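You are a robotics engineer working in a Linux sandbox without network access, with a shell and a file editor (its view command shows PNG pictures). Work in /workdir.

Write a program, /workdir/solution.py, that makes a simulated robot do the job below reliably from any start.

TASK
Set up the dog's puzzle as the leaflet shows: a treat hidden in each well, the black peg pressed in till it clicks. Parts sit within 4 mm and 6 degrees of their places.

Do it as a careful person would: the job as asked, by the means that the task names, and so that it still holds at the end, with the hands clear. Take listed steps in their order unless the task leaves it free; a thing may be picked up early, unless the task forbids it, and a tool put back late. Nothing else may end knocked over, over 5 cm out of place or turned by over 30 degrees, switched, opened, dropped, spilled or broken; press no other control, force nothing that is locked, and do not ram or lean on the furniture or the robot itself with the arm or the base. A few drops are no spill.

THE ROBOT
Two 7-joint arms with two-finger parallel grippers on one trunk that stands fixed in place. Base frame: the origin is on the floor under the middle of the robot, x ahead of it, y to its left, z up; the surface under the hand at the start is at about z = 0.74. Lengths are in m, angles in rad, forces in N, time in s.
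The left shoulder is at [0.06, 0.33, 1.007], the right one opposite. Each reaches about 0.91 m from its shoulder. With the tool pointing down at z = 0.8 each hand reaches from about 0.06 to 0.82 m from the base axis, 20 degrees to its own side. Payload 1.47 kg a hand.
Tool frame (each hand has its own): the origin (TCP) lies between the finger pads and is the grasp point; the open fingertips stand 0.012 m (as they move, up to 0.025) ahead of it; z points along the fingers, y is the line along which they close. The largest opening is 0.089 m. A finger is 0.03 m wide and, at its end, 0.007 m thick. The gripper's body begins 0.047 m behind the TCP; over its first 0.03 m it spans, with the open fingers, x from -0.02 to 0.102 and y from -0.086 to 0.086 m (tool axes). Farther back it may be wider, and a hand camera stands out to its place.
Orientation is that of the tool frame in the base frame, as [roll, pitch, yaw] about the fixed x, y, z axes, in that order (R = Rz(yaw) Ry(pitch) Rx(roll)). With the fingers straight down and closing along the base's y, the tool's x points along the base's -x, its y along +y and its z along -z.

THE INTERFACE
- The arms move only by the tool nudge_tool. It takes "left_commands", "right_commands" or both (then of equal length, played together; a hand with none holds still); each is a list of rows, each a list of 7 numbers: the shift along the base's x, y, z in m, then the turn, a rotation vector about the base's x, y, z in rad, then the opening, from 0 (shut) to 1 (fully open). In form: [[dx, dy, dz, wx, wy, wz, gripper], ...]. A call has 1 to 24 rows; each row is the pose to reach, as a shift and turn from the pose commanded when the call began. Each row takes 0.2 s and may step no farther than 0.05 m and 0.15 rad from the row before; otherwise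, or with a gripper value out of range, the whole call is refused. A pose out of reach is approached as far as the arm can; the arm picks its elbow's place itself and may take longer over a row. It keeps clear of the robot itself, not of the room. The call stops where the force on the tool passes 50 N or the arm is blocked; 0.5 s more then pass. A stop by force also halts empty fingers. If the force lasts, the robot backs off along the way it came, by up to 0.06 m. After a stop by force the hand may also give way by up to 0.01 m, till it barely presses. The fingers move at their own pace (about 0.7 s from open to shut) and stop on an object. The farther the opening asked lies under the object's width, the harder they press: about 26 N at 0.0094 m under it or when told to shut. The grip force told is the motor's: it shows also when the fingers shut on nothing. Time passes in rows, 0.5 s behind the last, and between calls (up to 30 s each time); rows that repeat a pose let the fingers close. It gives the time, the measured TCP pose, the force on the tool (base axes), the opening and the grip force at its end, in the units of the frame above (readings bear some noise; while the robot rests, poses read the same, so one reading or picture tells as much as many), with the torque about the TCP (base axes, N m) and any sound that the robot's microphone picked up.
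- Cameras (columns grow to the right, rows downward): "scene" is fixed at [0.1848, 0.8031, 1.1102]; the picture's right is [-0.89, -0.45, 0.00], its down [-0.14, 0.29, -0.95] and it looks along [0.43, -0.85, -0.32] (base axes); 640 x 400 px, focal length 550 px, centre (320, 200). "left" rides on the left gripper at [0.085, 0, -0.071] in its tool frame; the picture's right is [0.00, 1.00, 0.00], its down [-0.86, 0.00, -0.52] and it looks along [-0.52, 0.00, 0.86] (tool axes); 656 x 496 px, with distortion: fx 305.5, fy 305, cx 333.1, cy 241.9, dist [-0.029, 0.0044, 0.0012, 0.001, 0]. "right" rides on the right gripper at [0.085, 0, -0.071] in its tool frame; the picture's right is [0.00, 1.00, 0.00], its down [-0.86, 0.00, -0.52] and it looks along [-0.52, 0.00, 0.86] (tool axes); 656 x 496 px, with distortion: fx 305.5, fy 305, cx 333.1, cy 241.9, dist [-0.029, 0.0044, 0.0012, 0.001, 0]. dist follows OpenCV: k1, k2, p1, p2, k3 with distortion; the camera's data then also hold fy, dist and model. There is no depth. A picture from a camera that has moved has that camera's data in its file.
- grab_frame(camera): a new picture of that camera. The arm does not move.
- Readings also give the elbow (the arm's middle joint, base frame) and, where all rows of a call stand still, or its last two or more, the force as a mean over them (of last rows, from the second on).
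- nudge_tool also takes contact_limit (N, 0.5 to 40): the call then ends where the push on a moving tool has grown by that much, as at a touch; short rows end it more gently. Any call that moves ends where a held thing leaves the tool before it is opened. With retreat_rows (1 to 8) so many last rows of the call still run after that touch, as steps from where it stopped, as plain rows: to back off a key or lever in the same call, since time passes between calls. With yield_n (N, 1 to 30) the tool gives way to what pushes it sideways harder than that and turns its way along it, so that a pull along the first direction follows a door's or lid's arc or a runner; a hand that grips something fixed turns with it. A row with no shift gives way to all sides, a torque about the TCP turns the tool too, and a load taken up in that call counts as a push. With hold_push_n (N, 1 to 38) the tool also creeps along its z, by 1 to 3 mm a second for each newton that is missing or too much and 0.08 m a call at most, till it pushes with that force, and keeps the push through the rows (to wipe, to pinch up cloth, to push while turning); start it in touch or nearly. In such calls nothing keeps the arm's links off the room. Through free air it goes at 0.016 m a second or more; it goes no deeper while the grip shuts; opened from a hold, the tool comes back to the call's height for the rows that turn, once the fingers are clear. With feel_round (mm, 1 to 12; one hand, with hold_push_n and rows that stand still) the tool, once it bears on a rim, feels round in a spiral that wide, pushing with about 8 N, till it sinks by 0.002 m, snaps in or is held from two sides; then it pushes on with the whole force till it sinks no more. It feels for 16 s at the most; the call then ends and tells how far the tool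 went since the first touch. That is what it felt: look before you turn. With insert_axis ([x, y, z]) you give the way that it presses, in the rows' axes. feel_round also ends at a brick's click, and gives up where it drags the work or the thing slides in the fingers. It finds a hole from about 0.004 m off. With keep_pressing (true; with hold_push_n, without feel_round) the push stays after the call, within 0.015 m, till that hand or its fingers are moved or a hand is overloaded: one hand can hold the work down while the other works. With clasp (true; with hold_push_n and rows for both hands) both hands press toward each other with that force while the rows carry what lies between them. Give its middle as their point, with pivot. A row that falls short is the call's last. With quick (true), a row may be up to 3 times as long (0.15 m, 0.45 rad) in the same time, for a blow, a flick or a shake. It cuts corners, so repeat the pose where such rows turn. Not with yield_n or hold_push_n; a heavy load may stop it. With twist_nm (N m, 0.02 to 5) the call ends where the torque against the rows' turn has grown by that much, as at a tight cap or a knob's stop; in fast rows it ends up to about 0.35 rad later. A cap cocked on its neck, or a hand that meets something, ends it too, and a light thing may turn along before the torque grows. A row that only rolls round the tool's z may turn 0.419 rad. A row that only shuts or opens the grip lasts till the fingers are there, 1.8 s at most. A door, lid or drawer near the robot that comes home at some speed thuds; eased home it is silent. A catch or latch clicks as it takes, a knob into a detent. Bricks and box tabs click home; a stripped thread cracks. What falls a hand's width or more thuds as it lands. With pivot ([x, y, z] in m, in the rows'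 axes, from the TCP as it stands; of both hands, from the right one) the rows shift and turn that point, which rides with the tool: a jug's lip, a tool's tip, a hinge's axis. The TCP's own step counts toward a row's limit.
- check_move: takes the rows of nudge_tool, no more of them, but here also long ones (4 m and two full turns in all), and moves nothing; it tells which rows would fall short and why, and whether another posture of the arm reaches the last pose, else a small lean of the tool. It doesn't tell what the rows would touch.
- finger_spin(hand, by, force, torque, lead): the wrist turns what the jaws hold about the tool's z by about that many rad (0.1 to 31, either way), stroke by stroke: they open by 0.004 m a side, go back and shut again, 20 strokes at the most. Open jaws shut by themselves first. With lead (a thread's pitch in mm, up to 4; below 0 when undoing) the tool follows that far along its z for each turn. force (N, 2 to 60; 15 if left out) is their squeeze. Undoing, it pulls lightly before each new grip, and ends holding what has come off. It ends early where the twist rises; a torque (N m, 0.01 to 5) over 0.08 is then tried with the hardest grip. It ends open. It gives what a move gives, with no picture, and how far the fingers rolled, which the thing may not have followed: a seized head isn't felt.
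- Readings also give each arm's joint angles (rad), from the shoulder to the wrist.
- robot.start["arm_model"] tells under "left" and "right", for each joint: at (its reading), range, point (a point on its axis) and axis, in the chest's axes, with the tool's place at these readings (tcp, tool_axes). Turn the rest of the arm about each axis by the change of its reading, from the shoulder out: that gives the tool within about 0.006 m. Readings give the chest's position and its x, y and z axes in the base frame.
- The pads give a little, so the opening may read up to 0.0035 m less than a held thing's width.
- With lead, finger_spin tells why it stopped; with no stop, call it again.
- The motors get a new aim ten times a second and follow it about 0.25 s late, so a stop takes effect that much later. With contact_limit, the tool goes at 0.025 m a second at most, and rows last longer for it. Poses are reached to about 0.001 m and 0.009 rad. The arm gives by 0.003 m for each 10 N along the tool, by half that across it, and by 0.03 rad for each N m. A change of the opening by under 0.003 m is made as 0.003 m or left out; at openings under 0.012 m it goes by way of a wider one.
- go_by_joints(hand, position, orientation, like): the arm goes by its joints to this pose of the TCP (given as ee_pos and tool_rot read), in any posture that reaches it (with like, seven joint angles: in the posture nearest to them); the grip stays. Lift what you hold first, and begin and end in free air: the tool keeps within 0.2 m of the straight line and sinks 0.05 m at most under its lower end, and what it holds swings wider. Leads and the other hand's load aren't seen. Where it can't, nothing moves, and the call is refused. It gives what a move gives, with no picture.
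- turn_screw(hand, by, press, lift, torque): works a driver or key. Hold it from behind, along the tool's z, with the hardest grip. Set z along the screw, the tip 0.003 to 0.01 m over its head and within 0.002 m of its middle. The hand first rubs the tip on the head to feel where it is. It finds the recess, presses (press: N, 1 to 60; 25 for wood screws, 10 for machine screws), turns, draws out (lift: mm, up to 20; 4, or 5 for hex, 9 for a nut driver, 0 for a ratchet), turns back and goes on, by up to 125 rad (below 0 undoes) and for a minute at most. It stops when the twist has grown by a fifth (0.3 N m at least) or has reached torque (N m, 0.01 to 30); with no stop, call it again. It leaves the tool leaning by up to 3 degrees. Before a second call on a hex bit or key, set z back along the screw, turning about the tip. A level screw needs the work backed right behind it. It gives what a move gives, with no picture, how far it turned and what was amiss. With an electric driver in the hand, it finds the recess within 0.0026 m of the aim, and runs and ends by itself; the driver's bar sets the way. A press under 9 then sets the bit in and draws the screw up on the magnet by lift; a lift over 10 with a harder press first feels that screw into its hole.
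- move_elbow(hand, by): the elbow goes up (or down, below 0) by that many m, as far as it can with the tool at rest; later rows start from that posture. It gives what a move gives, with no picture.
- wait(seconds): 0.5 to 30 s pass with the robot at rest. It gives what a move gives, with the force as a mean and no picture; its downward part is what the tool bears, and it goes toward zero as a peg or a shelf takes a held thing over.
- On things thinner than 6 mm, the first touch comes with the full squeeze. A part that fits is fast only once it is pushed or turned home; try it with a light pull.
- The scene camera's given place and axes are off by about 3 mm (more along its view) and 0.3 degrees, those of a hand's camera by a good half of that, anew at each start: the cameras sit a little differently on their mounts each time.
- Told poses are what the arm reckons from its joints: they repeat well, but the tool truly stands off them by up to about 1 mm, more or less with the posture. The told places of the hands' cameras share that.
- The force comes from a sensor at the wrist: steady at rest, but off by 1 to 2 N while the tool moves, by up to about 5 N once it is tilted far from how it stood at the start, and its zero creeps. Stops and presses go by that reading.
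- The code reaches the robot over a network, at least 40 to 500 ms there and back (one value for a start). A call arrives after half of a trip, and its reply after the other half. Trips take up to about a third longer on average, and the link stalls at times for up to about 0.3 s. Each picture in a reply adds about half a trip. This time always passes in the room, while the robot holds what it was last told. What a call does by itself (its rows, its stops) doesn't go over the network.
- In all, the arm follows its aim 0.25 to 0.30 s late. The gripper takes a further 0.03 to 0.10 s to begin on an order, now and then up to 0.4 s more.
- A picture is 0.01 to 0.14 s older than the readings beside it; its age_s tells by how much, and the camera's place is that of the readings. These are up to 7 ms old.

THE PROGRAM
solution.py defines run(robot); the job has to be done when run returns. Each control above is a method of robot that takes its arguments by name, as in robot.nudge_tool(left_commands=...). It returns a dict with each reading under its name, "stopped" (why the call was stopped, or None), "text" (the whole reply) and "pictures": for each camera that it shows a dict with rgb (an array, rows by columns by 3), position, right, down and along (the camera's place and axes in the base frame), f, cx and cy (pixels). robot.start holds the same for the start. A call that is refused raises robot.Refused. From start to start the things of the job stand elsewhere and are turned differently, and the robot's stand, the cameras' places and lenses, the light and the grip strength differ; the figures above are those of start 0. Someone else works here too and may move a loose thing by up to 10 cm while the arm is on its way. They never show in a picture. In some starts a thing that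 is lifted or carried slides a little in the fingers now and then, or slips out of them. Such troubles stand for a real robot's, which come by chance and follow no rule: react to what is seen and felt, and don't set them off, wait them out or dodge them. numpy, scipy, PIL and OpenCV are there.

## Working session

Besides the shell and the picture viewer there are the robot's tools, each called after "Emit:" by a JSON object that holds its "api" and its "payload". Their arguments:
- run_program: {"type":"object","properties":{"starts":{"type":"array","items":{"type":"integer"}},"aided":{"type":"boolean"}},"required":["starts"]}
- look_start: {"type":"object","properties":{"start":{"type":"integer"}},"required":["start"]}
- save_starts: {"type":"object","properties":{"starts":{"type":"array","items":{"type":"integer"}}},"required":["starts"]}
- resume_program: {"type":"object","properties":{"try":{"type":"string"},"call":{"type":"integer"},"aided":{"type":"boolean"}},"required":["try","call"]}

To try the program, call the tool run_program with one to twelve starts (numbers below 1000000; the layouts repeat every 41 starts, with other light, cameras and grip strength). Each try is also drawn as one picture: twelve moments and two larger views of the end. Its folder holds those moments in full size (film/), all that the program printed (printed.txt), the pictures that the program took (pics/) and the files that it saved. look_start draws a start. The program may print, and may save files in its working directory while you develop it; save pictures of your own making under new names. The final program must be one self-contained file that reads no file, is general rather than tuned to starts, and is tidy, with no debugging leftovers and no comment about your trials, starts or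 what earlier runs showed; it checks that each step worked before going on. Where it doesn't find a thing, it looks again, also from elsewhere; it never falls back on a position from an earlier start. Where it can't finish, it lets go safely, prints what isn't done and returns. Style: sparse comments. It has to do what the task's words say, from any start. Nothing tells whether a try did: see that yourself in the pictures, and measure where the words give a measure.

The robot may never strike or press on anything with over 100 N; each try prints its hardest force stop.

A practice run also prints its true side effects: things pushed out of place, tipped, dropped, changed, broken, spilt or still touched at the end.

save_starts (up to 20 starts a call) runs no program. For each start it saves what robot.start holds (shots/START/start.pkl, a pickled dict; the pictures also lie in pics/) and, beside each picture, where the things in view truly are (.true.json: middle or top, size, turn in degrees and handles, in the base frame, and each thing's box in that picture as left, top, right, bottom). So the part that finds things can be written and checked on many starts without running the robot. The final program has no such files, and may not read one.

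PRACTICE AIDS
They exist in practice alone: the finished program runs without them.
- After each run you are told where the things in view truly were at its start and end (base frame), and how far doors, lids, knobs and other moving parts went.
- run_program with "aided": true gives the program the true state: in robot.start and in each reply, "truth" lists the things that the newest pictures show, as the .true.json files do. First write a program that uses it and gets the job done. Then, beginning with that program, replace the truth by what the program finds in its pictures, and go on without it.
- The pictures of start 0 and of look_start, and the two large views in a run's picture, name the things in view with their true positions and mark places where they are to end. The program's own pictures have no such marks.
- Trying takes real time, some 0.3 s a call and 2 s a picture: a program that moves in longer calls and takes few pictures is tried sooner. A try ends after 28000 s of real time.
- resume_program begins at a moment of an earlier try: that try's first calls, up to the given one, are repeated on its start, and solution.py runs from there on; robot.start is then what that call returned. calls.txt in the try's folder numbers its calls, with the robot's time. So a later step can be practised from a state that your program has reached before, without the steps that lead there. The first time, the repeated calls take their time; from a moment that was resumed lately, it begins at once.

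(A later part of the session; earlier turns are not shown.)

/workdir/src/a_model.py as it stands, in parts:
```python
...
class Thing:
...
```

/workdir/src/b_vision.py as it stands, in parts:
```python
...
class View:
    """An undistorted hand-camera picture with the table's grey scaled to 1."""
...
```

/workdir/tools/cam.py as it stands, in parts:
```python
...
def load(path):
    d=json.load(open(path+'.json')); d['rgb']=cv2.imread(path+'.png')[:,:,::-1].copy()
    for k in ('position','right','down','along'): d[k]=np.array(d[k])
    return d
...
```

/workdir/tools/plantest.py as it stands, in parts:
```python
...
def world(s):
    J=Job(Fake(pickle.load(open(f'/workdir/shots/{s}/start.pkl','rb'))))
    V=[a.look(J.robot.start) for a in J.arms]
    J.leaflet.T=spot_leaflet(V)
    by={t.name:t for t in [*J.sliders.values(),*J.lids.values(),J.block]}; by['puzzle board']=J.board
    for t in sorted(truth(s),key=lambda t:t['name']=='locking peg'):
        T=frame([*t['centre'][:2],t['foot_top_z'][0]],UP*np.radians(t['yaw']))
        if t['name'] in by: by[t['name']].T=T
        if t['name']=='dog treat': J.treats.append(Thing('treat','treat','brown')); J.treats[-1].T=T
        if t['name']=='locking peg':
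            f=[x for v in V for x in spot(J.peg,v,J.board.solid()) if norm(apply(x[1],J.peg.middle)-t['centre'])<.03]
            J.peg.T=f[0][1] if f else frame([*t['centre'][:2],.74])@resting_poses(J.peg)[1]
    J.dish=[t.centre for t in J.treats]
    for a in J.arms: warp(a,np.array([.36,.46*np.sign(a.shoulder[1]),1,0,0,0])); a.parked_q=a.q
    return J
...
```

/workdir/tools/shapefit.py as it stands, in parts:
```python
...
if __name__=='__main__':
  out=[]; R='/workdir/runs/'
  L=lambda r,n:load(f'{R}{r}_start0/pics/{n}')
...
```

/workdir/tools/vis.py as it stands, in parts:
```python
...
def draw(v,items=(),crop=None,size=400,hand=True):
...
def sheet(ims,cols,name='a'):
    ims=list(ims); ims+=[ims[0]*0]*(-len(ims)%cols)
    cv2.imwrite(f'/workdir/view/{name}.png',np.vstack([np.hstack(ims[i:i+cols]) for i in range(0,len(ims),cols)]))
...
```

```bash
cd /workdir; ls runs/007_start0; cut -c1-190 runs/007_start0/printed.txt | head -95
```

```text
calls.txt
film
film.png
looks.pkl
pics
printed.txt
solution.py
#1 t5 l park<survey  [ 359.8  460.3 1000.4] F [0.1, 0.1, 0.1] op 88.8 
#2 t9 r park<survey  [ 359.8 -459.8  999.8] F [-0.2, 0.0, 0.0] op 88.8 
#3 t11 r straighten<park {'hand': 'right'} [ 359.6 -459.8  999.6] F [-0.1, 0.0, 0.0] op 88.8 
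#4 t14 r view_of<find_board  [ 523.2 -110.3  994.4] F [0.1, -0.3, 0.4] op 88.8 
#5 t15 r straighten<view_of {'hand': 'right'} [ 523.1 -110.6  994.3] F [0.3, -0.1, 0.2] op 88.8 
#6 LOOK 1 right view_of<find_board
#7 t20 r view_of<calibrate  [522.5 -28.6 903.5] F [-0.1, 0.3, -0.2] op 88.8 
#8 LOOK 2 right view_of<calibrate
#9 t24 r view_of<calibrate  [501.8 -78.2 904.5] F [0.3, 0.2, 0.0] op 88.8 
#10 LOOK 3 right view_of<calibrate
#11 t28 r view_of<calibrate  [ 553.5 -115.3  903.6] F [-0.1, 0.0, 0.5] op 88.8 
#12 LOOK 4 right view_of<calibrate
    track_board (0.85 1214) board [549.1  -71.31 762.25] yaw 93.9 lean 0.0 | err [ 0.1  -0.31 -0.75] yaw 94.0 tilt 0
    calibrate [ 2.33  0.87 -0.09 -0.54 -0.21  0.  ]
#13 t32 r park<view_of  [ 359.2 -460.2 1000.1] F [0.1, 0.2, 0.3] op 88.8 
#14 t36 l view_of<calibrate  [576.2 -32.6 903.8] F [-0.3, 0.0, 0.6] op 88.8 
#15 LOOK 5 left view_of<calibrate
#16 t40 l view_of<calibrate  [522.7 -31.8 903.8] F [0.1, 0.1, 0.1] op 88.8 
#17 LOOK 6 left view_of<calibrate
#18 t44 l view_of<calibrate  [507.6 -94.9 904.2] F [0.0, 0.0, 0.3] op 88.8 
#19 t46 l straighten<view_of {'hand': 'left'} [507.8 -95.  905. ] F [0.2, 0.2, 0.5] op 88.8 
#20 LOOK 7 left view_of<calibrate
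    track_board (0.86 1195) board [549.38 -71.15 762.69] yaw 94.2 lean 0.0 | err [ 0.38 -0.15 -0.31] yaw 94.0 tilt 0
    calibrate [-0.36 -0.62  4.91 -1.16 -1.27 -0.19]
#21 t50 l view_of<survey  [ 415.9  190.1 1000.6] F [-0.2, 0.2, 0.3] op 88.8 
#22 LOOK 8 left view_of<survey
    survey 0.00 board [549.38 -71.15 762.69] yaw 94.2 lean 0.0 | err [ 0.38 -0.15 -0.31] yaw 94.0 tilt 0
      0.00 leaflet [915.69 -50.12 870.5 ] yaw 1.9 lean 0.0
      0.85 peg block [ 710.25 -323.44  748.57] yaw 0.5 lean 0.0 | err [ 3.25 -0.44 -0.43] yaw -90.0 tilt 0
      0.93 green slider [ 420.8  -401.85  756.15] yaw 80.1 lean 0.0 | err [ 0.8  -0.85 -0.85] yaw 81.0 tilt 0
      0.82 orange slider [ 605.24 -294.41  756.38] yaw 86.2 lean 0.0 | err [ 1.24 -1.41 -0.62] yaw -94.0 tilt 0
      0.92 purple slider [ 750.47 -178.45  756.83] yaw -2.0 lean 0.0 | err [ 3.47  0.55 -0.17] yaw 176.0 tilt 0
      0.96 blue lid [526.97 373.49 758.89] yaw -6.1 lean 0.0 | err [-0.03  1.49 -0.11] yaw 87.0 tilt 0
      0.91 yellow lid [447.36 288.62 759.02] yaw -4.7 lean 0.0 | err [0.36 0.62 0.02] yaw -166.0 tilt 0
      0.85 red lid [871.85 227.43 759.17] yaw -6.0 lean 0.0 | err [1.85 2.43 0.17] yaw 50.0 tilt 0
      0.54 peg [ 558.82 -481.33  749.8 ] yaw -1.7 lean 82.5 | err [-1.18  0.67 -0.2 ] yaw -106.0 tilt 83
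      0.90 treat [606.89 225.47 751.93] yaw 4.1 lean 0.0 | err [ 0.89  1.47 -0.07] yaw -86.0 tilt 0
      0.91 treat [597.58 269.6  751.92] yaw -0.8 lean 0.0 | err [ 0.58  1.6  -0.08] yaw -93.0 tilt 0
      0.88 treat [616.28 181.24 751.9 ] yaw 11.1 lean 0.0 | err [ 1.28  1.24 -0.1 ] yaw -79.0 tilt 0
      0.87 treat [661.27 190.86 751.93] yaw 30.9 lean 0.0 | err [ 1.27  1.86 -0.07] yaw -58.0 tilt 0
      0.84 treat [642.66 278.88 751.92] yaw 18.3 lean 0.0 | err [ 0.66  0.88 -0.08] yaw -72.0 tilt 0
      0.86 treat [652.05 234.78 751.93] yaw 24.6 lean 0.0 | err [ 1.05  0.78 -0.07] yaw -65.0 tilt 0
    plan left treat cost 1.42 [0.62 0.18 0.78 1.77 0.   0.  ]
#23 t55 l take<bring  [616.2 180.9 826.7] F [-0.1, 0.0, 0.2] op 27.6 
#24 LOOK 9 left take<bring
    sight [0.93] treat [616.25 180.72 751.68] yaw 11.2 lean 0.0 | err [ 1.25  0.72 -0.32] yaw -79.0 tilt 0
#25 t57 l take<bring  [616.1 180.8 798.7] F [-0.2, 0.0, 0.2] op 27.6 
#26 t59 l take<bring {'contact_limit': 5} [616.  180.3 776.6] F [-0.2, 0.0, 0.3] op 27.6 
#27 t60 l grip<take  [616.1 180.4 776.9] F [-0.2, 0.1, 0.5] op 15.2 
#28 t62 l bring<fill  [615.5 180.4 807.3] F [-0.1, 0.1, -0.1] op 15.2 
#29 t67 l set_down<bring  [ 512.2 -183.8  830.5] F [0.0, 0.3, 0.3] op 15.2 
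#30 LOOK 10 left set_down<bring
    sight_load (0.73 22) grip [ 0.03  0.   20.61] axis [ 0. -0. -1.] treat [ 512.27 -183.79  805.39] yaw -85.3 lean 0.1 | err [ 0.27  0.21 -0.61] yaw -175.0 tilt 1
    track_board (0.85 557) board [549.12 -70.97 763.  ] yaw 94.3 lean 0.0 | err [ 0.12  0.03 -0.  ] yaw 94.0 tilt 0
#31 t69 l set_down<bring  [ 512.3 -183.7  809. ] F [-0.2, 0.1, 0.1] op 15.2 
#32 t71 l set_down<bring {'contact_limit': 4} [ 512.4 -184.   799.7] F [-0.2, 0.2, 0.2] op 15.2 
#33 t72 l grip<release  [ 512.4 -184.   799.7] F [-0.2, 0.2, 0.3] op 23.1 
#34 t74 l rise<release  [ 512.6 -184.   859.7] F [-0.3, 0.4, 0.1] op 23.1 
#35 t76 l view_of<fill  [ 466.6 -167.1  843.4] F [0.0, 0.2, 0.1] op 45.2 
#36 LOOK 11 left view_of<fill
    track_board (0.96 847) board [549.07 -70.92 762.63] yaw 94.3 lean 0.0 | err [ 0.07  0.08 -0.37] yaw 94.0 tilt 0
    plan left treat cost 1.10 [0.66 0.19 0.78 0.58 0.   0.  ]
#37 t80 l take<bring  [661.4 190.8 827.5] F [0.1, 0.1, 0.0] op 28.3 
#38 LOOK 12 left take<bring
    sight [0.89] treat [661.03 189.92 751.62] yaw 31.7 lean 0.0 | err [ 1.03  0.92 -0.38] yaw -58.0 tilt 0
#39 t82 l take<bring  [661.3 190.  799.2] F [-0.2, 0.1, -0.1] op 28.3 
#40 t84 l take<bring {'contact_limit': 5} [661.2 190.1 777.1] F [-0.1, 0.1, 0.2] op 28.3 
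#41 t86 l grip<take  [661.2 190.1 777.4] F [-0.2, -0.1, 0.3] op 13.7 
#42 t88 l bring<fill  [661.1 189.7 807.7] F [-0.1, -0.2, 0.0] op 13.7 
#43 t92 l set_down<bring  [ 508.3 -133.2  831.5] F [-0.1, -0.2, -0.1] op 0.0 {'stopped': 'stopped in row 16 (left hand): the held thing left the tool'}
#44 t93 l grip<set_down  [ 508.3 -133.1  831.5] F [-0.1, -0.2, -0.1] op 0.0 
Trying again: the treat slipped out of the fingers
#45 t94 l rise<back_off  [ 508.5 -132.7  860. ] F [-0.1, 0.1, 0.1] op 0.0 
#46 t99 l park<view_of  [359.6 460.  999.9] F [0.0, -0.2, 0.0] op 0.0 
#47 t102 r view_of<locate  [ 478.4 -170.9  901.7] F [0.2, 0.6, 0.5] op 88.8 
#48 LOOK 13 right view_of<locate
#49 t106 r view_of<examine  [ 474.7 -149.7  872.6] F [0.2, 0.7, -0.1] op 88.8 
#50 t108 r straighten<view_of {'hand': 'right'} [ 474.7 -149.8  872.6] F [0.1, 0.8, -0.2] op 88.8 
#51 LOOK 14 right view_of<examine
#52 t113 r view_of<examine  [ 500.5 -226.2  872.7] F [-0.1, 0.3, 0.3] op 88.8 
#53 LOOK 15 right view_of<examine
    examine True [0.87] treat [ 512.74 -184.23  749.25] yaw 3.4 lean 5.5 | err [ 0.74 -0.23 -5.75] yaw -176.0 tilt 0
    plan None treat cost inf None
    stages [1.03 1.3  1.42 1.47 1.55 1.65]
    plan None treat cost inf None
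Trying again: there is no way to bring the treat
    plan None treat cost inf None
    stages [1.43 1.64 1.69 1.76 1.77 2.08]
    plan None treat cost inf None
Trying again: there is no way to bring the treat
    plan None treat cost inf None
    stages [1.67 1.94 2.09 2.11 2.23 2.5 ]
    plan None treat cost inf None
Trying again: there is no way to bring the treat
    plan None treat cost inf None
```

```bash
cd /workdir; cut -c1-170 runs/007_start1/printed.txt | grep -v 'track_board (\|go \|release' | sed -n 14,190p
```

```text
#13 t35 r park<view_of  [ 360.1 -460.3 1000.3] F [0.1, -0.1, 0.0] op 88.8 
#14 t39 l view_of<calibrate  [428.  226.4 949.2] F [-0.1, 0.4, -0.2] op 88.8 
#15 t44 l view_of<calibrate  [490.7  12.2 902.7] F [-0.3, -0.3, -0.2] op 88.8 
#16 LOOK 5 left view_of<calibrate
#17 t47 l view_of<calibrate  [438.3  15.1 902.7] F [0.2, 0.1, 0.1] op 88.8 
#18 LOOK 6 left view_of<calibrate
#19 t52 l view_of<calibrate  [420.3 -47.2 902.1] F [0.5, 0.4, -0.2] op 88.8 
#20 LOOK 7 left view_of<calibrate
    calibrate [ 0.14 -0.81  0.98  0.26 -1.67 -0.24]
#21 t57 l view_of<survey  [ 415.5  189.4 1001.5] F [0.7, -0.1, -0.5] op 88.8 
#22 LOOK 8 left view_of<survey
#23 t61 l view_of<survey  [ 737.2  205.1 1002. ] F [0.4, 0.2, 0.1] op 88.8 
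#24 LOOK 9 left view_of<survey
#25 t66 l park<view_of  [ 359.9  459.8 1000.1] F [-0.1, 0.4, -0.5] op 88.8 
#26 t69 r view_of<survey  [ 740.9 -322.5  999.9] F [-0.3, -0.7, -0.1] op 88.8 
#27 LOOK 10 right view_of<survey
    survey 0.00 board [462.44 -25.58 760.75] yaw -14.0 lean 0.0 | err [ 0.44  0.42 -2.25] yaw -14.0 tilt 0
      0.00 leaflet [914.97 -14.57 870.5 ] yaw 1.2 lean 0.0 | err [-21.03  -0.57  -2.5 ] yaw -89.0 tilt 0
      0.83 peg block [ 706.49 -274.99  748.62] yaw -2.0 lean 0.0 | err [-0.51 -1.99 -0.38] yaw -90.0 tilt 0
      0.92 green slider [ 548.57 -462.18  756.53] yaw 105.9 lean 0.0 | err [-0.43  0.82 -0.47] yaw -74.0 tilt 0
      0.84 orange slider [ 453.42 -228.73  756.47] yaw 16.3 lean 0.0 | err [ 1.42 -1.73 -0.53] yaw -164.0 tilt 0
      0.95 purple slider [ 838.21 -397.72  756.35] yaw 41.1 lean 0.0 | err [-0.79  1.28 -0.65] yaw -138.0 tilt 0
      0.92 blue lid [729.73 488.48 759.22] yaw -2.4 lean 0.0 | err [-0.27 -0.52  0.22] yaw -78.0 tilt 0
      0.92 yellow lid [474.47 406.34 759.13] yaw -2.9 lean 0.0 | err [ 1.47 -0.66  0.13] yaw -117.0 tilt 0
      0.91 red lid [746.63  73.86 758.95] yaw 1.7 lean 0.0 | err [ 0.63  0.86 -0.05] yaw -103.0 tilt 0
      0.64 peg [ 553.35 -396.35  749.85] yaw 122.9 lean 82.5 | err [-0.65 -1.35 -0.15] yaw -121.0 tilt 82
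      0.88 treat [671.17 274.66 751.99] yaw 2.3 lean 0.0 | err [ 0.17  0.66 -0.01] yaw -93.0 tilt 0
      0.85 treat [658.96 231.02 751.94] yaw 4.9 lean 0.0 | err [-0.04  1.02 -0.06] yaw -86.0 tilt 0
      0.88 treat [614.63 243.58 751.9 ] yaw -11.3 lean 0.0 | err [-0.37  0.58 -0.1 ] yaw -107.0 tilt 0
      0.89 treat [626.6  286.47 751.89] yaw -22.5 lean 0.0 | err [-0.4   0.47 -0.11] yaw -114.0 tilt 0
      0.78 treat [638.76 326.22 751.95] yaw -33.1 lean 0.0 | err [-0.24 -2.78 -0.05] yaw -121.0 tilt 0
      0.69 treat [682.82 313.9  751.95] yaw -17.8 lean 0.0 | err [-0.18 -3.1  -0.05] yaw -100.0 tilt 0
    plan left treat cost 1.28 [0.61 0.24 0.78 1.37 0.   0.  ]
#28 t76 r park<take  [ 360.2 -459.7 1000.5] F [0.1, 0.0, 0.1] op 88.8 
#29 t79 l take<bring  [614.6 243.1 826.8] F [-0.4, 0.4, 0.0] op 27.6 
#30 LOOK 11 left take<bring
    sight [0.92] treat [615.23 242.07 751.51] yaw 73.1 lean 0.0 | err [ 0.23 -0.93 -0.49] yaw -107.0 tilt 0
#31 t82 l take<bring  [615.6 242.4 799.6] F [0.4, 0.2, 0.3] op 27.6 
#32 t84 l take<bring {'contact_limit': 5} [615.7 242.6 776.3] F [0.3, 0.2, 0.2] op 27.6 
#33 t86 l grip<take  [615.8 242.6 776.5] F [0.2, 0.2, 0.1] op 15.6 
#34 t88 l bring<fill  [614.9 242.5 807.1] F [0.3, -0.3, 0.1] op 15.6 
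#35 t92 l set_down<bring  [366.7  45.2 828.7] F [0.1, 0.1, 0.0] op 15.6 
#36 LOOK 12 left set_down<bring
    sight_load (0.55 16) grip [-0.17  0.   20.88] axis [-0. -0. -1.] treat [366.64  44.99 803.32] yaw 76.0 lean 0.1 | err [-0.36 -0.01 -0.68] yaw -105.0 tilt 0
#37 t94 l set_down<bring  [366.3  42.5 806.8] F [0.4, 0.3, 0.0] op 15.6 
#38 t97 l set_down<bring {'contact_limit': 4} [367.5  43.6 798.1] F [-0.2, 0.0, -0.2] op 15.6 
#41 t104 l view_of<fill  [319.5  31.1 840.9] F [0.5, 0.5, 0.0] op 45.2 
#42 LOOK 13 left view_of<fill
    plan left treat cost 1.34 [0.66 0.23 0.78 1.7  0.   0.  ]
#43 t109 l take<bring  [659.4 230.  827. ] F [0.3, 0.1, -0.1] op 28.4 
#44 LOOK 14 left take<bring
    sight [0.91] treat [659.81 229.12 751.19] yaw 94.1 lean 0.0 | err [ 0.81 -0.88 -0.81] yaw -86.0 tilt 0
#45 t111 l take<bring  [659.4 228.8 798.3] F [-0.2, 0.3, 0.0] op 28.4 
#46 t114 l take<bring {'contact_limit': 5} [659.5 228.8 777.4] F [0.0, 0.1, 1.0] op 28.4 
#47 t116 l grip<take  [659.2 228.9 776.9] F [-0.4, 0.2, 1.2] op 15.2 
#48 t117 l bring<fill  [659.1 229.3 806.8] F [-0.1, 0.2, -0.1] op 15.2 
#49 t121 l set_down<bring  [415.9  32.1 829.4] F [0.0, -0.1, 0.2] op 15.2 
#50 LOOK 15 left set_down<bring
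    sight_load (0.55 16) grip [ 0.69  0.   21.65] axis [ 0.  0. -1.] treat [416.11  32.81 803.25] yaw 76.1 lean 0.0 | err [-0.89 -1.19 -1.75] yaw -104.0 tilt 0
#51 t124 l set_down<bring  [415.2  30.  808. ] F [0.2, 0.3, 0.0] op 15.2 
#52 t126 l set_down<bring {'contact_limit': 4} [415.8  30.1 799.1] F [0.1, -0.1, 0.0] op 15.2 
#55 t133 l view_of<fill  [369.9  16.9 841.2] F [0.5, 0.3, -0.2] op 45.2 
#56 LOOK 16 left view_of<fill
    plan left treat cost 1.28 [0.63 0.29 0.78 1.18 0.   0.  ]
#57 t137 l take<bring  [627.5 285.5 827. ] F [0.1, 0.0, 0.2] op 28.1 
#58 LOOK 17 left take<bring
    sight [0.93] treat [627.21 285.1  751.09] yaw 66.3 lean 0.0 | err [ 0.21 -0.9  -0.91] yaw -114.0 tilt 0
#59 t140 l take<bring  [627.2 284.3 798.2] F [-0.1, -0.1, 0.0] op 28.1 
#60 t142 l take<bring {'contact_limit': 5} [627.6 284.6 777.2] F [-0.2, 0.2, 0.0] op 28.1 
#61 t144 l grip<take  [627.2 285.3 777. ] F [0.1, 0.1, 0.1] op 15.2 
#62 t146 l bring<fill  [627.2 285.4 807.6] F [-0.2, 0.0, -0.2] op 15.2 
#63 t150 l set_down<bring  [465.1  19.8 829.7] F [0.2, 0.2, -0.3] op 15.2 
#64 LOOK 18 left set_down<bring
    sight_load (0.55 16) grip [-0.76  0.   20.96] axis [ 0.  0. -1.] treat [465.05  19.03 804.24] yaw 75.9 lean 0.2 | err [-0.95 -0.97 -0.76] yaw -103.0 tilt 0
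#65 t152 l set_down<bring  [465.5  19.1 808.1] F [-0.1, 0.1, -0.1] op 15.2 
#66 t154 l set_down<bring {'contact_limit': 4} [465.7  18.8 798.3] F [-0.2, 0.1, 0.0] op 15.2 
#69 t161 l view_of<fill  [419.8   1.8 842.1] F [0.6, 0.3, -0.4] op 44.8 
#70 LOOK 19 left view_of<fill
    plan right green slider cost 0.60 [ 0.55 -0.46  0.78  0.52  0.    0.  ]
#71 t167 l park<take  [360.3 460.2 999.9] F [0.1, 0.1, 0.0] op 44.8 
#72 t168 l straighten<park {'hand': 'left'} [360.6 460.3 999.6] F [-0.2, 0.3, 0.0] op 44.8 
#73 t171 r take<bring  [ 548.5 -462.3  830.5] F [0.1, -0.1, 0.0] op 42.3 
#74 LOOK 20 right take<bring
    sight [0.96] green slider [ 548.69 -462.74  754.95] yaw 106.1 lean 0.0 | err [-0.31  0.26 -2.05] yaw -74.0 tilt 0
#75 t174 r take<bring  [ 548.6 -462.2  801.2] F [0.0, -0.2, 0.0] op 42.3 
#76 t176 r take<bring {'contact_limit': 5} [ 548.9 -463.4  779.2] F [0.1, -0.3, 0.0] op 42.3 
#77 t178 r grip<take  [ 549.  -463.4  779.5] F [0.0, -0.3, 0.3] op 20.8 
#78 t180 r bring<slide  [ 549.3 -463.1  809.6] F [0.1, -0.3, -0.3] op 20.8 
#79 t185 r set_down<bring  [574.9  -7.  846.5] F [0.0, -0.2, -0.3] op 20.8 
#80 LOOK 21 right set_down<bring
    sight_load (0.99 187) grip [-1.46  0.22 13.71] axis [-0. -0. -1.] green slider [575.09  -8.46 821.79] yaw 165.6 lean 0.1 | err [ 0.09 -1.46 -2.21] yaw -14.0 tilt 1
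#81 t187 r set_down<bring  [573.9  -6.5 824.8] F [0.0, -0.2, -0.3] op 20.8 
#82 t190 r set_down<bring {'contact_limit': 4} [574.2  -6.7 811.6] F [0.1, -0.2, -0.3] op 20.8 
#85 t196 r take<shift  [574.4  -8.6 861.9] F [0.2, -0.1, 0.0] op 42.0 
#86 LOOK 22 right take<shift
    sight [0.97] green slider [573.95  -7.62 786.43] yaw 166.3 lean 0.0 | err [-0.05 -0.62 -2.57] yaw -13.0 tilt 0
#87 t199 r take<shift  [573.6  -8.  833.7] F [0.2, -0.2, -0.1] op 42.0 
#88 t201 r take<shift {'contact_limit': 5} [574.1  -7.4 811.2] F [0.2, 0.0, -0.1] op 42.0 
#89 t203 r grip<take  [574.2  -7.4 811.7] F [0.0, -0.3, 0.4] op 20.8 
#90 t207 r shift<slide {'contact_limit': 8} [504.3  10.6 811.9] F [-0.1, -0.8, 0.0] op 20.8 
#91 t211 r shift<slide {'contact_limit': 8} [435.3  27.7 812. ] F [0.2, -0.4, -0.2] op 20.8 
#92 t215 r shift<slide {'contact_limit': 8} [365.5  44.4 811.9] F [0.2, -0.3, -0.2] op 20.8 
#95 LOOK 23 right shift<slide
    sight [0.98] green slider [365.48  43.68 786.11] yaw 166.0 lean 0.1 | err [-0.52 -1.32 -2.89] yaw -14.0 tilt 0
    plan right orange slider cost 0.71 [ 0.45 -0.23  0.78  0.79  0.    0.  ]
#96 t223 r take<bring  [ 453.4 -228.9  830.6] F [-0.1, -0.2, -0.1] op 42.0 
#97 LOOK 24 right take<bring
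    sight [0.69] orange slider [ 450.85 -227.7   754.73] yaw 16.3 lean 0.0 | err [-1.15 -0.7  -2.27] yaw -164.0 tilt 0
#98 t226 r take<bring  [ 450.6 -227.   801.1] F [0.2, -0.2, -0.2] op 42.0 
#99 t228 r take<bring {'contact_limit': 5} [ 450.8 -227.8  778.6] F [0.1, -0.1, 0.0] op 42.0 
#100 t230 r grip<take  [ 450.7 -227.6  778.6] F [0.1, -0.3, 0.0] op 20.4 
#101 t232 r bring<slide  [ 451.  -227.8  808.7] F [0.0, -0.2, -0.5] op 20.4 
#102 t236 r set_down<bring  [575.1  -7.9 845.5] F [0.1, -0.2, -0.4] op 20.4 
#103 LOOK 25 right set_down<bring
    sight_load (0.78 153) grip [ 0.66 -0.47 12.12] axis [-0.  0. -1.] orange slider [575.76  -7.17 822.39] yaw -13.5 lean 0.5 | err [-0.24 -0.17 -1.61] yaw 166.0 tilt 0
#104 t238 r set_down<bring  [574.4  -8.2 822.7] F [-0.2, -0.3, -0.4] op 20.4 
#105 t241 r set_down<bring {'contact_limit': 4} [574.7  -8.  810.6] F [0.2, -0.3, -0.1] op 20.4 
#108 t247 r take<shift  [574.8  -7.6 863.3] F [0.1, -0.2, 0.0] op 42.0 
#109 LOOK 26 right take<shift
    sight [0.81] orange slider [574.85  -9.06 786.71] yaw -14.1 lean 0.2 | err [-1.15 -2.06 -2.29] yaw 166.0 tilt 0
#110 t250 r take<shift  [575.   -9.1 833.6] F [0.0, -0.2, 0.0] op 42.0 
#111 t252 r take<shift {'contact_limit': 5} [575.   -8.8 811.2] F [0.2, -0.2, 0.0] op 42.0 
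#112 t254 r grip<take  [575.1  -8.8 811.6] F [0.2, -0.3, 0.4] op 20.8 
#113 t257 r shift<slide {'contact_limit': 8} [521.5   5.1 811.4] F [0.0, -0.1, -0.4] op 20.8 
#114 t260 r shift<slide {'contact_limit': 8} [469.2  18.7 811.6] F [-0.2, -1.1, -0.1] op 20.8 
#115 t264 r shift<slide {'contact_limit': 8} [416.   31.9 811.9] F [0.6, -3.0, 0.1] op 20.8 
#118 LOOK 27 right shift<slide
    sight [0.90] orange slider [414.63  31.69 786.47] yaw -12.4 lean 0.1 | err [-2.37 -1.31 -2.53] yaw 166.0 tilt 0
    plan right purple slider cost 2.11 [ 0.84 -0.4   0.78 -0.26  0.35  0.  ]
#119 t274 r take<bring  [ 839.3 -398.4  834.7] F [-0.2, -0.3, -0.2] op 42.0 
#120 LOOK 28 right take<bring
    sight [0.97] purple slider [ 838.5  -398.63  754.25] yaw 41.3 lean 0.0 | err [-0.5   0.37 -2.75] yaw -138.0 tilt 0
#121 t276 r take<bring  [ 839.1 -398.2  805.5] F [-0.1, -0.2, -0.4] op 42.0 
#122 t278 r take<bring {'contact_limit': 5} [ 839.6 -399.5  782.8] F [0.1, -0.4, -0.4] op 42.0 
#123 t280 r grip<take  [ 839.7 -399.5  783.1] F [0.1, -0.2, 0.2] op 20.8 
#124 t282 r bring<slide  [ 840.2 -399.5  813. ] F [0.1, -0.3, -0.6] op 20.8 
#125 t287 r set_down<bring  [575.4  -8.5 850.8] F [0.3, 0.0, -0.6] op 20.8 
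#126 LOOK 29 right set_down<bring
    sight_load (0.99 148) grip [-7.77 -0.5  16.1 ] axis [ 0.34  0.04 -0.94] purple slider [575.63  -6.62 822.02] yaw -14.0 lean 2.2 | err [-0.37  0.38 -2.98] yaw 166.0 ti
#127 t290 r set_down<bring  [576.6  -9.1 828.6] F [0.2, 0.1, -0.5] op 20.8 
#128 t292 r set_down<bring {'contact_limit': 4} [576.6  -8.6 816. ] F [0.2, 0.1, -0.4] op 20.8 
#131 t300 r take<shift  [575.5  -7.2 862. ] F [0.0, -0.3, -0.3] op 42.0 
#132 LOOK 30 right take<shift
    sight FAILED (0.50 96) [0.44]
Trying again: the purple slider is not where it was expected
#133 t303 r view_of<locate  [528.1  -9.6 901.6] F [-0.1, -0.3, -0.2] op 88.8 
#134 LOOK 31 right view_of<locate
#135 t306 r view_of<examine  [529.1  -0.7 889.1] F [-0.1, -0.4, -0.4] op 88.8 
#136 LOOK 32 right view_of<examine
#137 t311 r view_of<examine  [575.9 -55.1 889. ] F [-0.1, -0.2, 0.1] op 88.8 
#138 LOOK 33 right view_of<examine
    examine True [0.97] purple slider [577.55  -6.99 761.8 ] yaw 166.0 lean 173.9 | err [  1.55   0.01 -27.2 ] yaw 166.0 tilt 0
    plan None purple slider cost inf None
    stages [0.58 0.58 0.58 0.58 0.58 0.58 0.58 0.58 0.58 0.58 0.58 0.58]
    plan None purple slider cost inf None
Trying again: there is no way to bring the purple slider
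    plan None purple slider cost inf None
    stages [0.72 0.72 0.72 0.72 0.72 0.72 0.72 0.72 0.72 0.72 0.72 0.72]
    plan None purple slider cost inf None
Trying again: there is no way to bring the purple slider
    plan None purple slider cost inf None
    stages [0.79 0.79 0.79 0.79 0.79 0.79 0.79 0.79 0.79 0.79 0.79 0.79]
    plan None purple slider cost inf None
Trying again: there is no way to bring the purple slider
    plan None purple slider cost inf None
    stages [1.16 1.16 1.16 1.16 1.16 1.16 1.16 1.16 1.16 1.16 1.16 1.16]
    plan None purple slider cost inf None
Trying again: there is no way to bring the purple slider
    plan None purple slider cost inf None
    stages [1. 1. 1. 1. 1. 1. 1. 1. 1. 1. 1. 1.]
    plan None purple slider cost inf None
Trying again: there is no way to bring the purple slider
    plan None purple slider cost inf None
    stages [1.18 1.18 1.18 1.18 1.18 1.18 1.18 1.18 1.18 1.18 1.18 1.18]
    plan None purple slider cost inf None
Trying again: there is no way to bring the purple slider
    plan None purple slider cost inf None
```

```bash
cd /workdir; cut -c1-200 runs/007_start2/printed.txt > /tmp/l; grep -n 'Trying\|FAILED\|examine [TF]\|TEXT\|stopped\|calibrate \[' /tmp/l | head -50; n=$(grep -n 'plan .* peg' /tmp/l | head -1 | cut -d: -f1); sed -n "$n,+48p" /tmp/l
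```

```text
14:    calibrate [-0.8  -0.41  0.07 -0.48  1.75  0.23]
24:    calibrate [-0.35  0.97  3.46  0.35  1.67  0.25]
166:Trying again: the green slider is not in its place
241:#174 t313 r set_down<bring {'contact_limit': 4} [ 601.2 -130.6  826.7] F [-1.7, 1.2, 1.5] op 23.7 {'stopped': 'stopped in row 6 (right hand): the force on the tool changed by as much as was asked'}
248:#179 t319 r set_down<bring {'contact_limit': 4} [ 601.9 -132.1  827. ] F [-1.8, 0.0, 1.3] op 23.7 {'stopped': 'stopped in row 6 (right hand): the force on the tool changed by as much as was asked'}
255:#184 t324 r set_down<bring {'contact_limit': 4} [ 602.7 -131.1  826.8] F [-1.6, -0.8, 1.4] op 23.7 {'stopped': 'stopped in row 6 (right hand): the force on the tool changed by as much as was asked'}
262:#189 t330 r set_down<bring {'contact_limit': 4} [ 601.  -131.4  826.6] F [-1.7, -0.8, 1.1] op 23.7 {'stopped': 'stopped in row 6 (right hand): the force on the tool changed by as much as was asked'}
265:Trying again: the peg would not go down
280:    examine True [0.63] peg [ 480.45 -395.46  750.81] yaw 128.5 lean 83.1 | err [ 1.45 -1.46  0.81] yaw -165.0 tilt 83
296:#215 t378 r set_down<bring {'contact_limit': 4} [ 539.6 -348.5  766.9] F [0.2, -0.6, 0.4] op 23.7 {'stopped': 'stopped in row 5 (right hand): the force on the tool changed by as much as was asked'}
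308:#225 t397 r bring<lock  [ 541.3 -359.2  799.6] F [-2.5, -0.5, 2.3] op 0.0 {'stopped': 'stopped in row 5 (right hand): the held thing left the tool'}
310:Trying again: the peg slipped out of the fingers
318:    examine True [0.47] peg [ 541.76 -321.95  751.02] yaw 144.7 lean 92.6 | err [ 0.76 -0.95  1.02] yaw 13.0 tilt 82
333:#244 t435 r set_down<bring {'contact_limit': 4} [ 594.3 -135.8  827.1] F [-2.1, -1.2, 2.5] op 23.7 {'stopped': 'stopped in row 7 (right hand): the force on the tool changed by as much as was asked'}
338:    track_board FAILED (0.49 395) [0.94]
339:Trying again: the board is not where it was
357:    examine True [0.61] peg [ 480.68 -395.1   749.26] yaw 109.3 lean 84.8 | err [ 0.68 -1.1  -0.74] yaw -166.0 tilt 83
371:#273 t485 r set_down<bring {'contact_limit': 4} [ 609.2 -131.   826.1] F [-2.0, -1.0, 1.3] op 23.7 {'stopped': 'stopped in row 6 (right hand): the force on the tool changed by as much as was asked'}
378:#278 t491 r set_down<bring {'contact_limit': 4} [ 608.4 -130.5  825.4] F [-1.6, -0.4, 1.0] op 23.7 {'stopped': 'stopped in row 7 (right hand): the force on the tool changed by as much as was asked'}
385:#283 t496 r set_down<bring {'contact_limit': 4} [ 608.8 -131.1  825.4] F [-2.0, -0.5, 1.0] op 23.7 {'stopped': 'stopped in row 6 (right hand): the force on the tool changed by as much as was asked'}
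392:#288 t502 r set_down<bring {'contact_limit': 4} [ 608.9 -130.6  818.1] F [-2.0, -0.8, 1.7] op 23.7 {'stopped': 'stopped in row 10 (right hand): the force on the tool changed by as much as was asked'}
401:#297 t515 r lock<insist {'contact_limit': 3} [ 600.4 -114.9  840.8] F [0.0, -0.9, 0.7] op 0.0 {'stopped': 'stopped in row 4 (right hand): the force on the tool changed by as much as was asked'}
526:#391 t663 r set_down<bring {'contact_limit': 4} [ 502.2 -179.4  820.9] F [0.2, -0.6, 0.1] op 20.7 {'stopped': 'stopped in row 6 (right hand): the force on the tool changed by as much as was asked'}
533:#396 t669 r set_down<bring {'contact_limit': 4} [ 502.5 -179.5  820.6] F [0.2, -0.8, 0.0] op 20.7 {'stopped': 'stopped in row 6 (right hand): the force on the tool changed by as much as was asked'}
540:#401 t674 r set_down<bring {'contact_limit': 4} [ 502.3 -179.4  820.8] F [0.1, -0.6, 0.0] op 20.7 {'stopped': 'stopped in row 5 (right hand): the force on the tool changed by as much as was asked'}
547:#406 t680 r set_down<bring {'contact_limit': 4} [ 502.7 -180.1  821.2] F [0.2, -0.3, 0.1] op 20.7 {'stopped': 'stopped in row 6 (right hand): the force on the tool changed by as much as was asked'}
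550:Trying again: the blue lid would not go down
555:#412 t689 r set_down<back_off {'contact_limit': 4} [ 540.  -329.6  792.6] F [0.6, -0.6, -0.4] op 20.7 {'stopped': 'stopped in row 5 (right hand): the force on the tool changed by as much as was asked'
561:#417 t694 r set_down<back_off {'contact_limit': 4} [ 540.4 -329.9  792.2] F [0.6, -0.7, -0.1] op 20.7 {'stopped': 'stopped in row 6 (right hand): the force on the tool changed by as much as was asked'
571:    examine True [0.98] blue lid [ 541.23 -330.25  740.01] yaw 129.6 lean 175.1 | err [  1.23  -1.25 -18.99] yaw 56.0 tilt 0
575:Trying again: there is no way to bring the blue lid
579:Trying again: there is no way to bring the blue lid
583:Trying again: there is no way to bring the blue lid
587:Trying again: there is no way to bring the blue lid
591:Trying again: there is no way to bring the blue lid
595:Trying again: there is no way to bring the blue lid
599:Trying again: there is no way to bring the blue lid
    plan right peg cost 4.38 [ 0.56 -0.38  0.77  1.35  0.93  0.  ]
#164 t296 r take<bring  [ 560.8 -377.3  819.5] F [-2.6, -0.8, 2.8] op 44.1 
#165 LOOK 36 right take<bring
    sight [0.46] peg [ 567.9  -349.35  749.78] yaw -103.0 lean 82.5 | err [ 0.9  -1.35 -0.22] yaw 2.0 tilt 83
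#166 t298 r take<bring  [ 561.6 -376.9  791.7] F [-2.3, -0.9, 2.8] op 44.1 
#167 t300 r take<bring {'contact_limit': 5} [ 561.5 -376.9  769.5] F [-2.4, -0.8, 2.9] op 44.1 
#168 t301 r grip<take  [ 561.5 -376.9  769.5] F [-2.4, -0.9, 2.9] op 23.7 
#169 t302 r bring<lock  [ 561.5 -376.4  799.8] F [-2.5, -0.7, 2.5] op 23.7 
#170 t306 r set_down<bring  [ 580.  -265.5  880.2] F [0.1, -0.7, 0.1] op 23.7 
#171 t310 r set_down<bring  [ 602.2 -128.   855.8] F [-1.5, -0.6, 1.1] op 23.7 
#172 LOOK 37 right set_down<bring
    sight_load (0.60 96) grip [-7.31  0.02 18.46] axis [-0.5   0.01 -0.87] peg [ 599.58 -113.07  824.23] yaw 100.2 lean 0.7 | err [ 0.58 -1.07 -0.77] yaw -105.0 tilt 0
    track_board (0.75 664) board [554.55 -88.21 763.55] yaw -91.0 lean 0.0 | err [ 1.55 -3.21  0.55] yaw -91.0 tilt 0
#173 t312 r set_down<bring  [ 601.3 -131.3  833.8] F [-1.6, -1.0, 1.2] op 23.7 
#174 t313 r set_down<bring {'contact_limit': 4} [ 601.2 -130.6  826.7] F [-1.7, 1.2, 1.5] op 23.7 {'stopped': 'stopped in row 6 (right hand): the force on the tool changed by as much as was asked'}
#175 t314 r grip<set_down  [ 601.3 -131.   826.8] F [-2.5, 1.4, 1.7] op 23.7 
#176 t316 r set_down<bring  [ 601.9 -131.5  838.4] F [-1.4, -0.8, 1.0] op 23.7 
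#177 LOOK 38 right set_down<bring
    sight_load (0.46 72) grip [-7.31  0.02 18.46] axis [-0.5   0.01 -0.87] peg [ 599.21 -116.26  806.99] yaw 99.8 lean 0.1 | err [ 1.21 -1.26 -1.01] yaw -106.0 tilt 2
    track_board (0.65 510) board [554.5  -87.99 763.72] yaw -90.9 lean 0.0 | err [ 1.5  -2.99  0.72] yaw -91.0 tilt 0
#178 t317 r set_down<bring  [ 601.7 -131.6  834.5] F [-1.5, -0.9, 1.3] op 23.7 
#179 t319 r set_down<bring {'contact_limit': 4} [ 601.9 -132.1  827. ] F [-1.8, 0.0, 1.3] op 23.7 {'stopped': 'stopped in row 6 (right hand): the force on the tool changed by as much as was asked'}
#180 t320 r grip<set_down  [ 602.3 -132.3  827.8] F [-1.9, -0.7, 1.3] op 23.7 
#181 t321 r set_down<bring  [ 602.7 -132.5  838.4] F [-1.7, -0.9, 1.1] op 23.7 
#182 LOOK 39 right set_down<bring
    sight_load (0.42 66) grip [-7.31  0.02 18.46] axis [-0.5   0.01 -0.87] peg [ 600.02 -117.26  806.99] yaw 99.8 lean 0.1 | err [ 1.02 -2.26 -0.01] yaw -106.0 tilt 2
    track_board (0.70 550) board [554.68 -87.97 763.46] yaw -91.0 lean 0.0 | err [ 1.68 -2.97  0.46] yaw -91.0 tilt 0
#183 t323 r set_down<bring  [ 602.2 -131.5  833.9] F [-1.5, -1.0, 1.2] op 23.7 
#184 t324 r set_down<bring {'contact_limit': 4} [ 602.7 -131.1  826.8] F [-1.6, -0.8, 1.4] op 23.7 {'stopped': 'stopped in row 6 (right hand): the force on the tool changed by as much as was asked'}
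#185 t325 r grip<set_down  [ 602.7 -131.1  826.8] F [-1.7, -0.8, 1.2] op 23.7 
#186 t327 r set_down<bring  [ 602.4 -131.1  838.4] F [-1.4, -0.9, 0.9] op 23.7 
#187 LOOK 40 right set_down<bring
    sight_load (0.45 71) grip [-7.31  0.02 18.46] axis [-0.5   0.01 -0.87] peg [ 599.29 -115.97  806.97] yaw 100.3 lean 0.4 | err [ 1.29 -1.97 -0.03] yaw -105.0 tilt 2
    track_board (0.65 544) board [554.7  -87.91 763.56] yaw -91.0 lean 0.0 | err [ 1.7  -2.91  0.56] yaw -91.0 tilt 0
#188 t328 r set_down<bring  [ 601.4 -131.7  833.7] F [-1.5, -0.5, 1.2] op 23.7 
#189 t330 r set_down<bring {'contact_limit': 4} [ 601.  -131.4  826.6] F [-1.7, -0.8, 1.1] op 23.7 {'stopped': 'stopped in row 6 (right hand): the force on the tool changed by as much as was asked'}
#190 t331 r grip<set_down  [ 601.2 -131.4  826.6] F [-1.6, -0.8, 1.1] op 23.7 
#191 t332 r set_down<bring  [ 602.1 -130.9  838.5] F [-1.4, -0.9, 1.1] op 23.7 
Trying again: the peg would not go down
#192 t336 r set_down<back_off  [ 479.7 -365.   799.5] F [2.2, 0.6, -1.2] op 23.7 
#193 LOOK 41 right set_down<back_off
    sight_load (0.99 157) grip [-7.67 -0.41 17.84] axis [-0.48  0.01 -0.88] peg [ 480.16 -393.34  779.82] yaw 93.3 lean 81.6 | err [ 0.16 -0.34  0.82] yaw -160.0 tilt 80
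#194 t338 r set_down<back_off  [ 479.5 -366.3  776.7] F [2.4, 0.6, -1.1] op 23.7 
#195 t340 r set_down<back_off {'contact_limit': 4} [ 479.6 -365.7  769.5] F [2.9, -0.7, 1.3] op 23.7 
#196 t341 r grip<release  [ 479.2 -365.5  769.2] F [2.4, 0.4, -0.9] op 28.5 
#197 t343 r rise<release  [ 479.2 -365.2  829.1] F [2.4, 0.5, -1.1] op 28.5 
#198 t344 r rise<back_off  [ 479.3 -365.5  860. ] F [2.4, 0.4, -1.1] op 28.5 
#199 t346 r view_of<locate  [ 483.8 -346.8  901.3] F [1.3, -0.2, -0.7] op 88.8 
#200 LOOK 42 right view_of<locate
```

```bash
cd /workdir; sed -n '120,166p' /tmp/l | grep 'sight\|track\|shift<' | cut -c1-150; echo; sed -n '388,418p;510,532p' /tmp/l | cut -c1-190
cat > tools/runs.py <<'EOF'
from vis import *
import pickle
class Run:
    def __init__(s,name):
        s.dir='/workdir/runs/'+name; s.L=pickle.load(open(s.dir+'/looks.pkl','rb'))
        s.files=[f[:-4] for f in sorted(glob.glob(s.dir+'/pics/*.png'),key=lambda f:int(os.path.basename(f).split('_')[0])) if '/000_' not in f]
    def __getitem__(s,k): return s.L[k-1]
    def view(s,k,mount=None):
        l=s[k]; return View(cam.load(s.files[k-1]),l['tool'],l['opening'],l['mount'] if mount is None else mount,l['grey'])
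    def thing(s,k,name):
        kind={'board':'board','peg':'peg','treat':'treat','peg block':'block'}.get(name,name.split()[-1])
        t=Thing(name,kind,{'board':'timber','peg':'black','treat':'brown','block':'brown'}.get(kind,name.split()[0])); t.T=dict(s[k]['things'])[name]; return t
    def truth(s,k,name):
        name={'board':'puzzle board','treat':'dog treat','peg':'locking peg'}.get(name,name)
        return [t for t in s[k]['truth'] if t['name']==name]
def label(im,t):
    cv2.putText(im,str(t),(4,16),0,.55,(0,0,0),3); cv2.putText(im,str(t),(4,16),0,.55,(255,255,255),1); return im
EOF
cat > tools/show.py <<'EOF'
from runs import *
cols=int(sys.argv[1]); zoom=float(sys.argv[2]); size=int(sys.argv[3]); ims=[]
for a in sys.argv[4:]:
    if '_' in a: R=Run(a); continue
    v=R.view(int(a)); ims.append(label(draw(v,[],((333,275 if zoom>1 else 248),248/zoom),size,False),R.dir[-10:]+' '+a))
sheet(ims,cols)
EOF
python tools/show.py 3 1.3 600 007_start1 30 007_start2 36 37 38 41 $(grep -A1 'LOOK' /tmp/l | grep -B1 'sight_load.*blue' | head -1 | awk '{print $3}')
```

```text
    sight [0.89] green slider [ 598.23 -189.77  789.5 ] yaw 90.0 lean 0.4 | err [ 1.23 -0.77  0.5 ] yaw -90.0 tilt 0
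#90 t169 r shift<slide {'contact_limit': 8} [ 598.9 -117.   814.7] F [-0.1, -0.8, 0.0] op 20.7 
#91 t173 r shift<slide {'contact_limit': 8} [599.9 -45.6 814.7] F [-0.1, -0.5, 0.2] op 20.7 
#92 t176 r shift<slide {'contact_limit': 8} [600.9  25.5 815.7] F [-0.2, -1.0, 0.0] op 20.7 
#95 LOOK 23 right shift<slide
    track_board (0.94 1007) board [554.6  -84.33 763.99] yaw -90.7 lean 0.0 | err [1.6  0.67 0.99] yaw -91.0 tilt 0
    sight [0.98] green slider [600.82  28.83 790.19] yaw 179.4 lean 0.4 | err [0.82 3.83 1.19] yaw -91.0 tilt 0
    sight [0.98] green slider [600.81  25.25 790.18] yaw -90.8 lean 0.4 | err [0.81 0.25 1.18] yaw -91.0 tilt 0
#101 t188 r shift<slide {'contact_limit': 8} [600.6  24.9 815.1] F [-0.2, -0.9, -0.4] op 20.7 
#102 t189 r shift<slide {'contact_limit': 8} [600.6  24.9 815.1] F [-0.2, -0.8, -0.3] op 20.7 
#103 t190 r shift<slide {'contact_limit': 8} [600.6  24.9 815.1] F [-0.2, -0.9, -0.2] op 20.7 
#106 LOOK 25 right shift<slide
    track_board (0.96 1010) board [554.71 -84.31 764.01] yaw -90.8 lean 0.0 | err [1.71 0.69 1.01] yaw -91.0 tilt 0
    sight [0.98] green slider [600.91  28.84 790.2 ] yaw -1.0 lean 0.4 | err [0.91 3.84 1.2 ] yaw -91.0 tilt 0
    sight [0.98] green slider [601.23  25.5  790.2 ] yaw 89.5 lean 0.4 | err [1.23 0.5  1.2 ] yaw -91.0 tilt 0
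#112 t202 r shift<slide {'contact_limit': 8} [601.2  25.8 815.4] F [-0.3, -0.5, 0.2] op 20.7 
#113 t203 r shift<slide {'contact_limit': 8} [601.2  25.8 815.4] F [-0.3, -0.6, 0.1] op 20.7 
#114 t204 r shift<slide {'contact_limit': 8} [601.3  25.5 816. ] F [-0.2, -0.8, 0.1] op 20.7 
#117 LOOK 27 right shift<slide
    track_board (0.96 1007) board [554.65 -84.38 763.93] yaw -90.8 lean 0.0 | err [1.65 0.62 0.93] yaw -91.0 tilt 0
    sight [0.98] green slider [602.18  26.14 790.72] yaw 89.1 lean 0.5 | err [2.18 1.14 1.72] yaw -91.0 tilt 0

#286 LOOK 63 right set_down<bring
    sight_load (0.56 88) grip [-7.1   0.41 19.3 ] axis [-0.61  0.02 -0.79] peg [ 600.18 -117.13  806.33] yaw 121.3 lean 0.8 | err [ 1.18 -1.13 -1.67] yaw -89.0 tilt 4
    track_board (0.57 445) board [554.94 -87.61 763.  ] yaw -90.9 lean 0.0 | err [ 1.94 -2.61 -0.  ] yaw -91.0 tilt 0
#287 t500 r set_down<bring  [ 608.7 -130.6  832.2] F [-1.8, -1.0, 0.7] op 23.7 
#288 t502 r set_down<bring {'contact_limit': 4} [ 608.9 -130.6  818.1] F [-2.0, -0.8, 1.7] op 23.7 {'stopped': 'stopped in row 10 (right hand): the force on the tool changed by as much as wa
#289 t504 r grip<set_down  [ 608.9 -130.6  818.2] F [-1.9, -0.8, 0.9] op 23.7 
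#290 t505 r grip<release  [ 608.9 -130.6  818.2] F [-1.8, -1.0, 0.8] op 28.5 
#291 t507 r rise<release  [ 609.1 -130.3  877.7] F [-1.7, -1.1, 0.7] op 28.5 
#292 t510 r view_of<lock  [ 551.5 -110.3  885.3] F [-0.1, -0.8, 0.7] op 44.4 
#293 LOOK 64 right view_of<lock
#294 t512 r lock<insist  [ 600.  -115.7  844.6] F [-0.2, -0.9, -0.1] op 0.0 
#295 t514 r straighten<lock {'hand': 'right'} [ 600.3 -115.9  844.7] F [-0.3, -0.8, -0.3] op 0.0 
#296 LOOK 65 right lock<insist
#297 t515 r lock<insist {'contact_limit': 3} [ 600.4 -114.9  840.8] F [0.0, -0.9, 0.7] op 0.0 {'stopped': 'stopped in row 4 (right hand): the force on the tool changed by as much as was aske
#298 t516 r lock<insist  [ 600.1 -115.9  840.9] F [-0.2, -0.6, 2.3] op 0.0 
#299 t517 r lock<insist  [ 600.4 -115.4  840.4] F [-0.4, -0.5, 3.5] op 0.0 
#300 t518 r lock<insist  [ 600.8 -114.9  839.6] F [-0.7, -0.5, 5.4] op 0.0 
#301 t519 r lock<insist  [ 600.7 -115.   839.4] F [-0.9, -0.1, 6.1] op 0.0 
#302 t520 r lock<insist  [ 601.4 -114.4  839.1] F [-1.5, -0.8, 8.5] op 0.0 
#303 t521 r lock<insist  [ 599.5 -115.3  834.3] F [-0.6, 0.3, 3.5] op 0.0 
#304 t522 r lock<insist  [ 599.8 -115.1  834. ] F [-2.3, -0.2, 5.6] op 0.0 
#305 t523 r lock<insist  [ 600.3 -114.4  833.8] F [-3.2, -0.2, 8.5] op 0.0 
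#306 t524 r lock<insist  [ 600.3 -114.2  833.8] F [-2.6, -0.3, 9.6] op 0.0 
#307 t525 r lock<insist  [ 600.4 -114.   833.6] F [-3.6, -0.7, 12.5] op 0.0 
#308 t527 r rise<lock  [ 600.3 -115.5  888.3] F [-0.3, -0.8, -0.3] op 0.0 
#309 t529 r view_of<lock  [ 551.5 -109.2  885.4] F [0.0, -0.6, 0.5] op 45.3 
#310 LOOK 66 right view_of<lock
    plan left treat cost 0.95 [0.76 0.26 0.78 0.48 0.   0.  ]
#311 t533 r park<take  [ 359.7 -460.4  999.8] F [0.2, -0.7, 0.0] op 45.3 
#312 t537 l take<bring  [755.8 259.4 826.6] F [0.2, 0.3, -0.4] op 27.9 
#313 LOOK 67 left take<bring
#381 LOOK 81 right cover<insist
    track_board (0.95 973) board [554.99 -86.1  764.91] yaw -90.8 lean 0.0 | err [ 1.99 -1.1   1.91] yaw -91.0 tilt 0
    sight [0.54] blue lid [ 504.34 -180.99  791.19] yaw -77.1 lean 6.5 | err [ 2.34 -1.99  7.19] yaw 74.0 tilt 0
    plan right blue lid cost 0.37 [ 0.51 -0.18  0.82 -0.71  0.    0.  ]
#382 t652 r take<bring  [ 505.7 -181.9  867.5] F [0.0, -0.7, 0.0] op 43.5 
#383 LOOK 82 right take<bring
    sight [0.56] blue lid [ 504.37 -181.44  790.75] yaw -77.0 lean 6.5 | err [ 2.37 -2.44  6.75] yaw 74.0 tilt 0
#384 t654 r take<bring  [ 505.8 -182.3  839.2] F [0.2, -0.8, 0.0] op 43.5 
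#385 t656 r take<bring {'contact_limit': 5} [ 505.5 -182.4  816.8] F [0.0, -0.8, 0.0] op 43.5 
#386 t657 r grip<take  [ 505.3 -182.1  816.7] F [0.2, -0.6, 0.0] op 20.7 
#387 t659 r bring<cover  [ 505.  -182.4  846.6] F [-0.1, -0.8, -0.2] op 20.7 
#388 t660 r set_down<bring  [ 502.4 -178.7  845.8] F [0.2, -0.8, -0.2] op 20.7 
#389 LOOK 83 right set_down<bring
    sight_load (0.82 126) grip [-0.65 -0.01 16.71] axis [ 0.12  0.   -0.99] blue lid [ 503.43 -179.59  815.64] yaw -76.9 lean 0.0 | err [ 1.43 -1.59  2.64] yaw 75.0 tilt 7
    track_board (0.92 743) board [554.71 -85.94 764.89] yaw -90.8 lean 0.0 | err [ 1.71 -0.94  1.89] yaw -91.0 tilt 0
#390 t662 r set_down<bring  [ 502.3 -179.7  828. ] F [0.6, -0.8, -0.1] op 20.7 
#391 t663 r set_down<bring {'contact_limit': 4} [ 502.2 -179.4  820.9] F [0.2, -0.6, 0.1] op 20.7 {'stopped': 'stopped in row 6 (right hand): the force on the tool changed by as much as was 
#392 t664 r grip<set_down  [ 502.3 -179.5  821. ] F [0.2, -0.7, 0.0] op 20.7 
#393 t666 r set_down<bring  [ 502.1 -179.8  831.5] F [0.3, -0.7, -0.4] op 20.7 
#394 LOOK 84 right set_down<bring
    sight_load (0.73 113) grip [-0.69 -0.   16.64] axis [ 0.12  0.   -0.99] blue lid [ 503.08 -180.73  801.39] yaw -76.8 lean 0.1 | err [ 2.08 -1.73  2.39] yaw 75.0 tilt 7
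    track_board (0.95 646) board [554.65 -86.3  765.03] yaw -90.8 lean 0.0 | err [ 1.65 -1.3   2.03] yaw -91.0 tilt 0
#395 t667 r set_down<bring  [ 502.5 -179.5  827.8] F [0.3, -0.6, -0.3] op 20.7 
```

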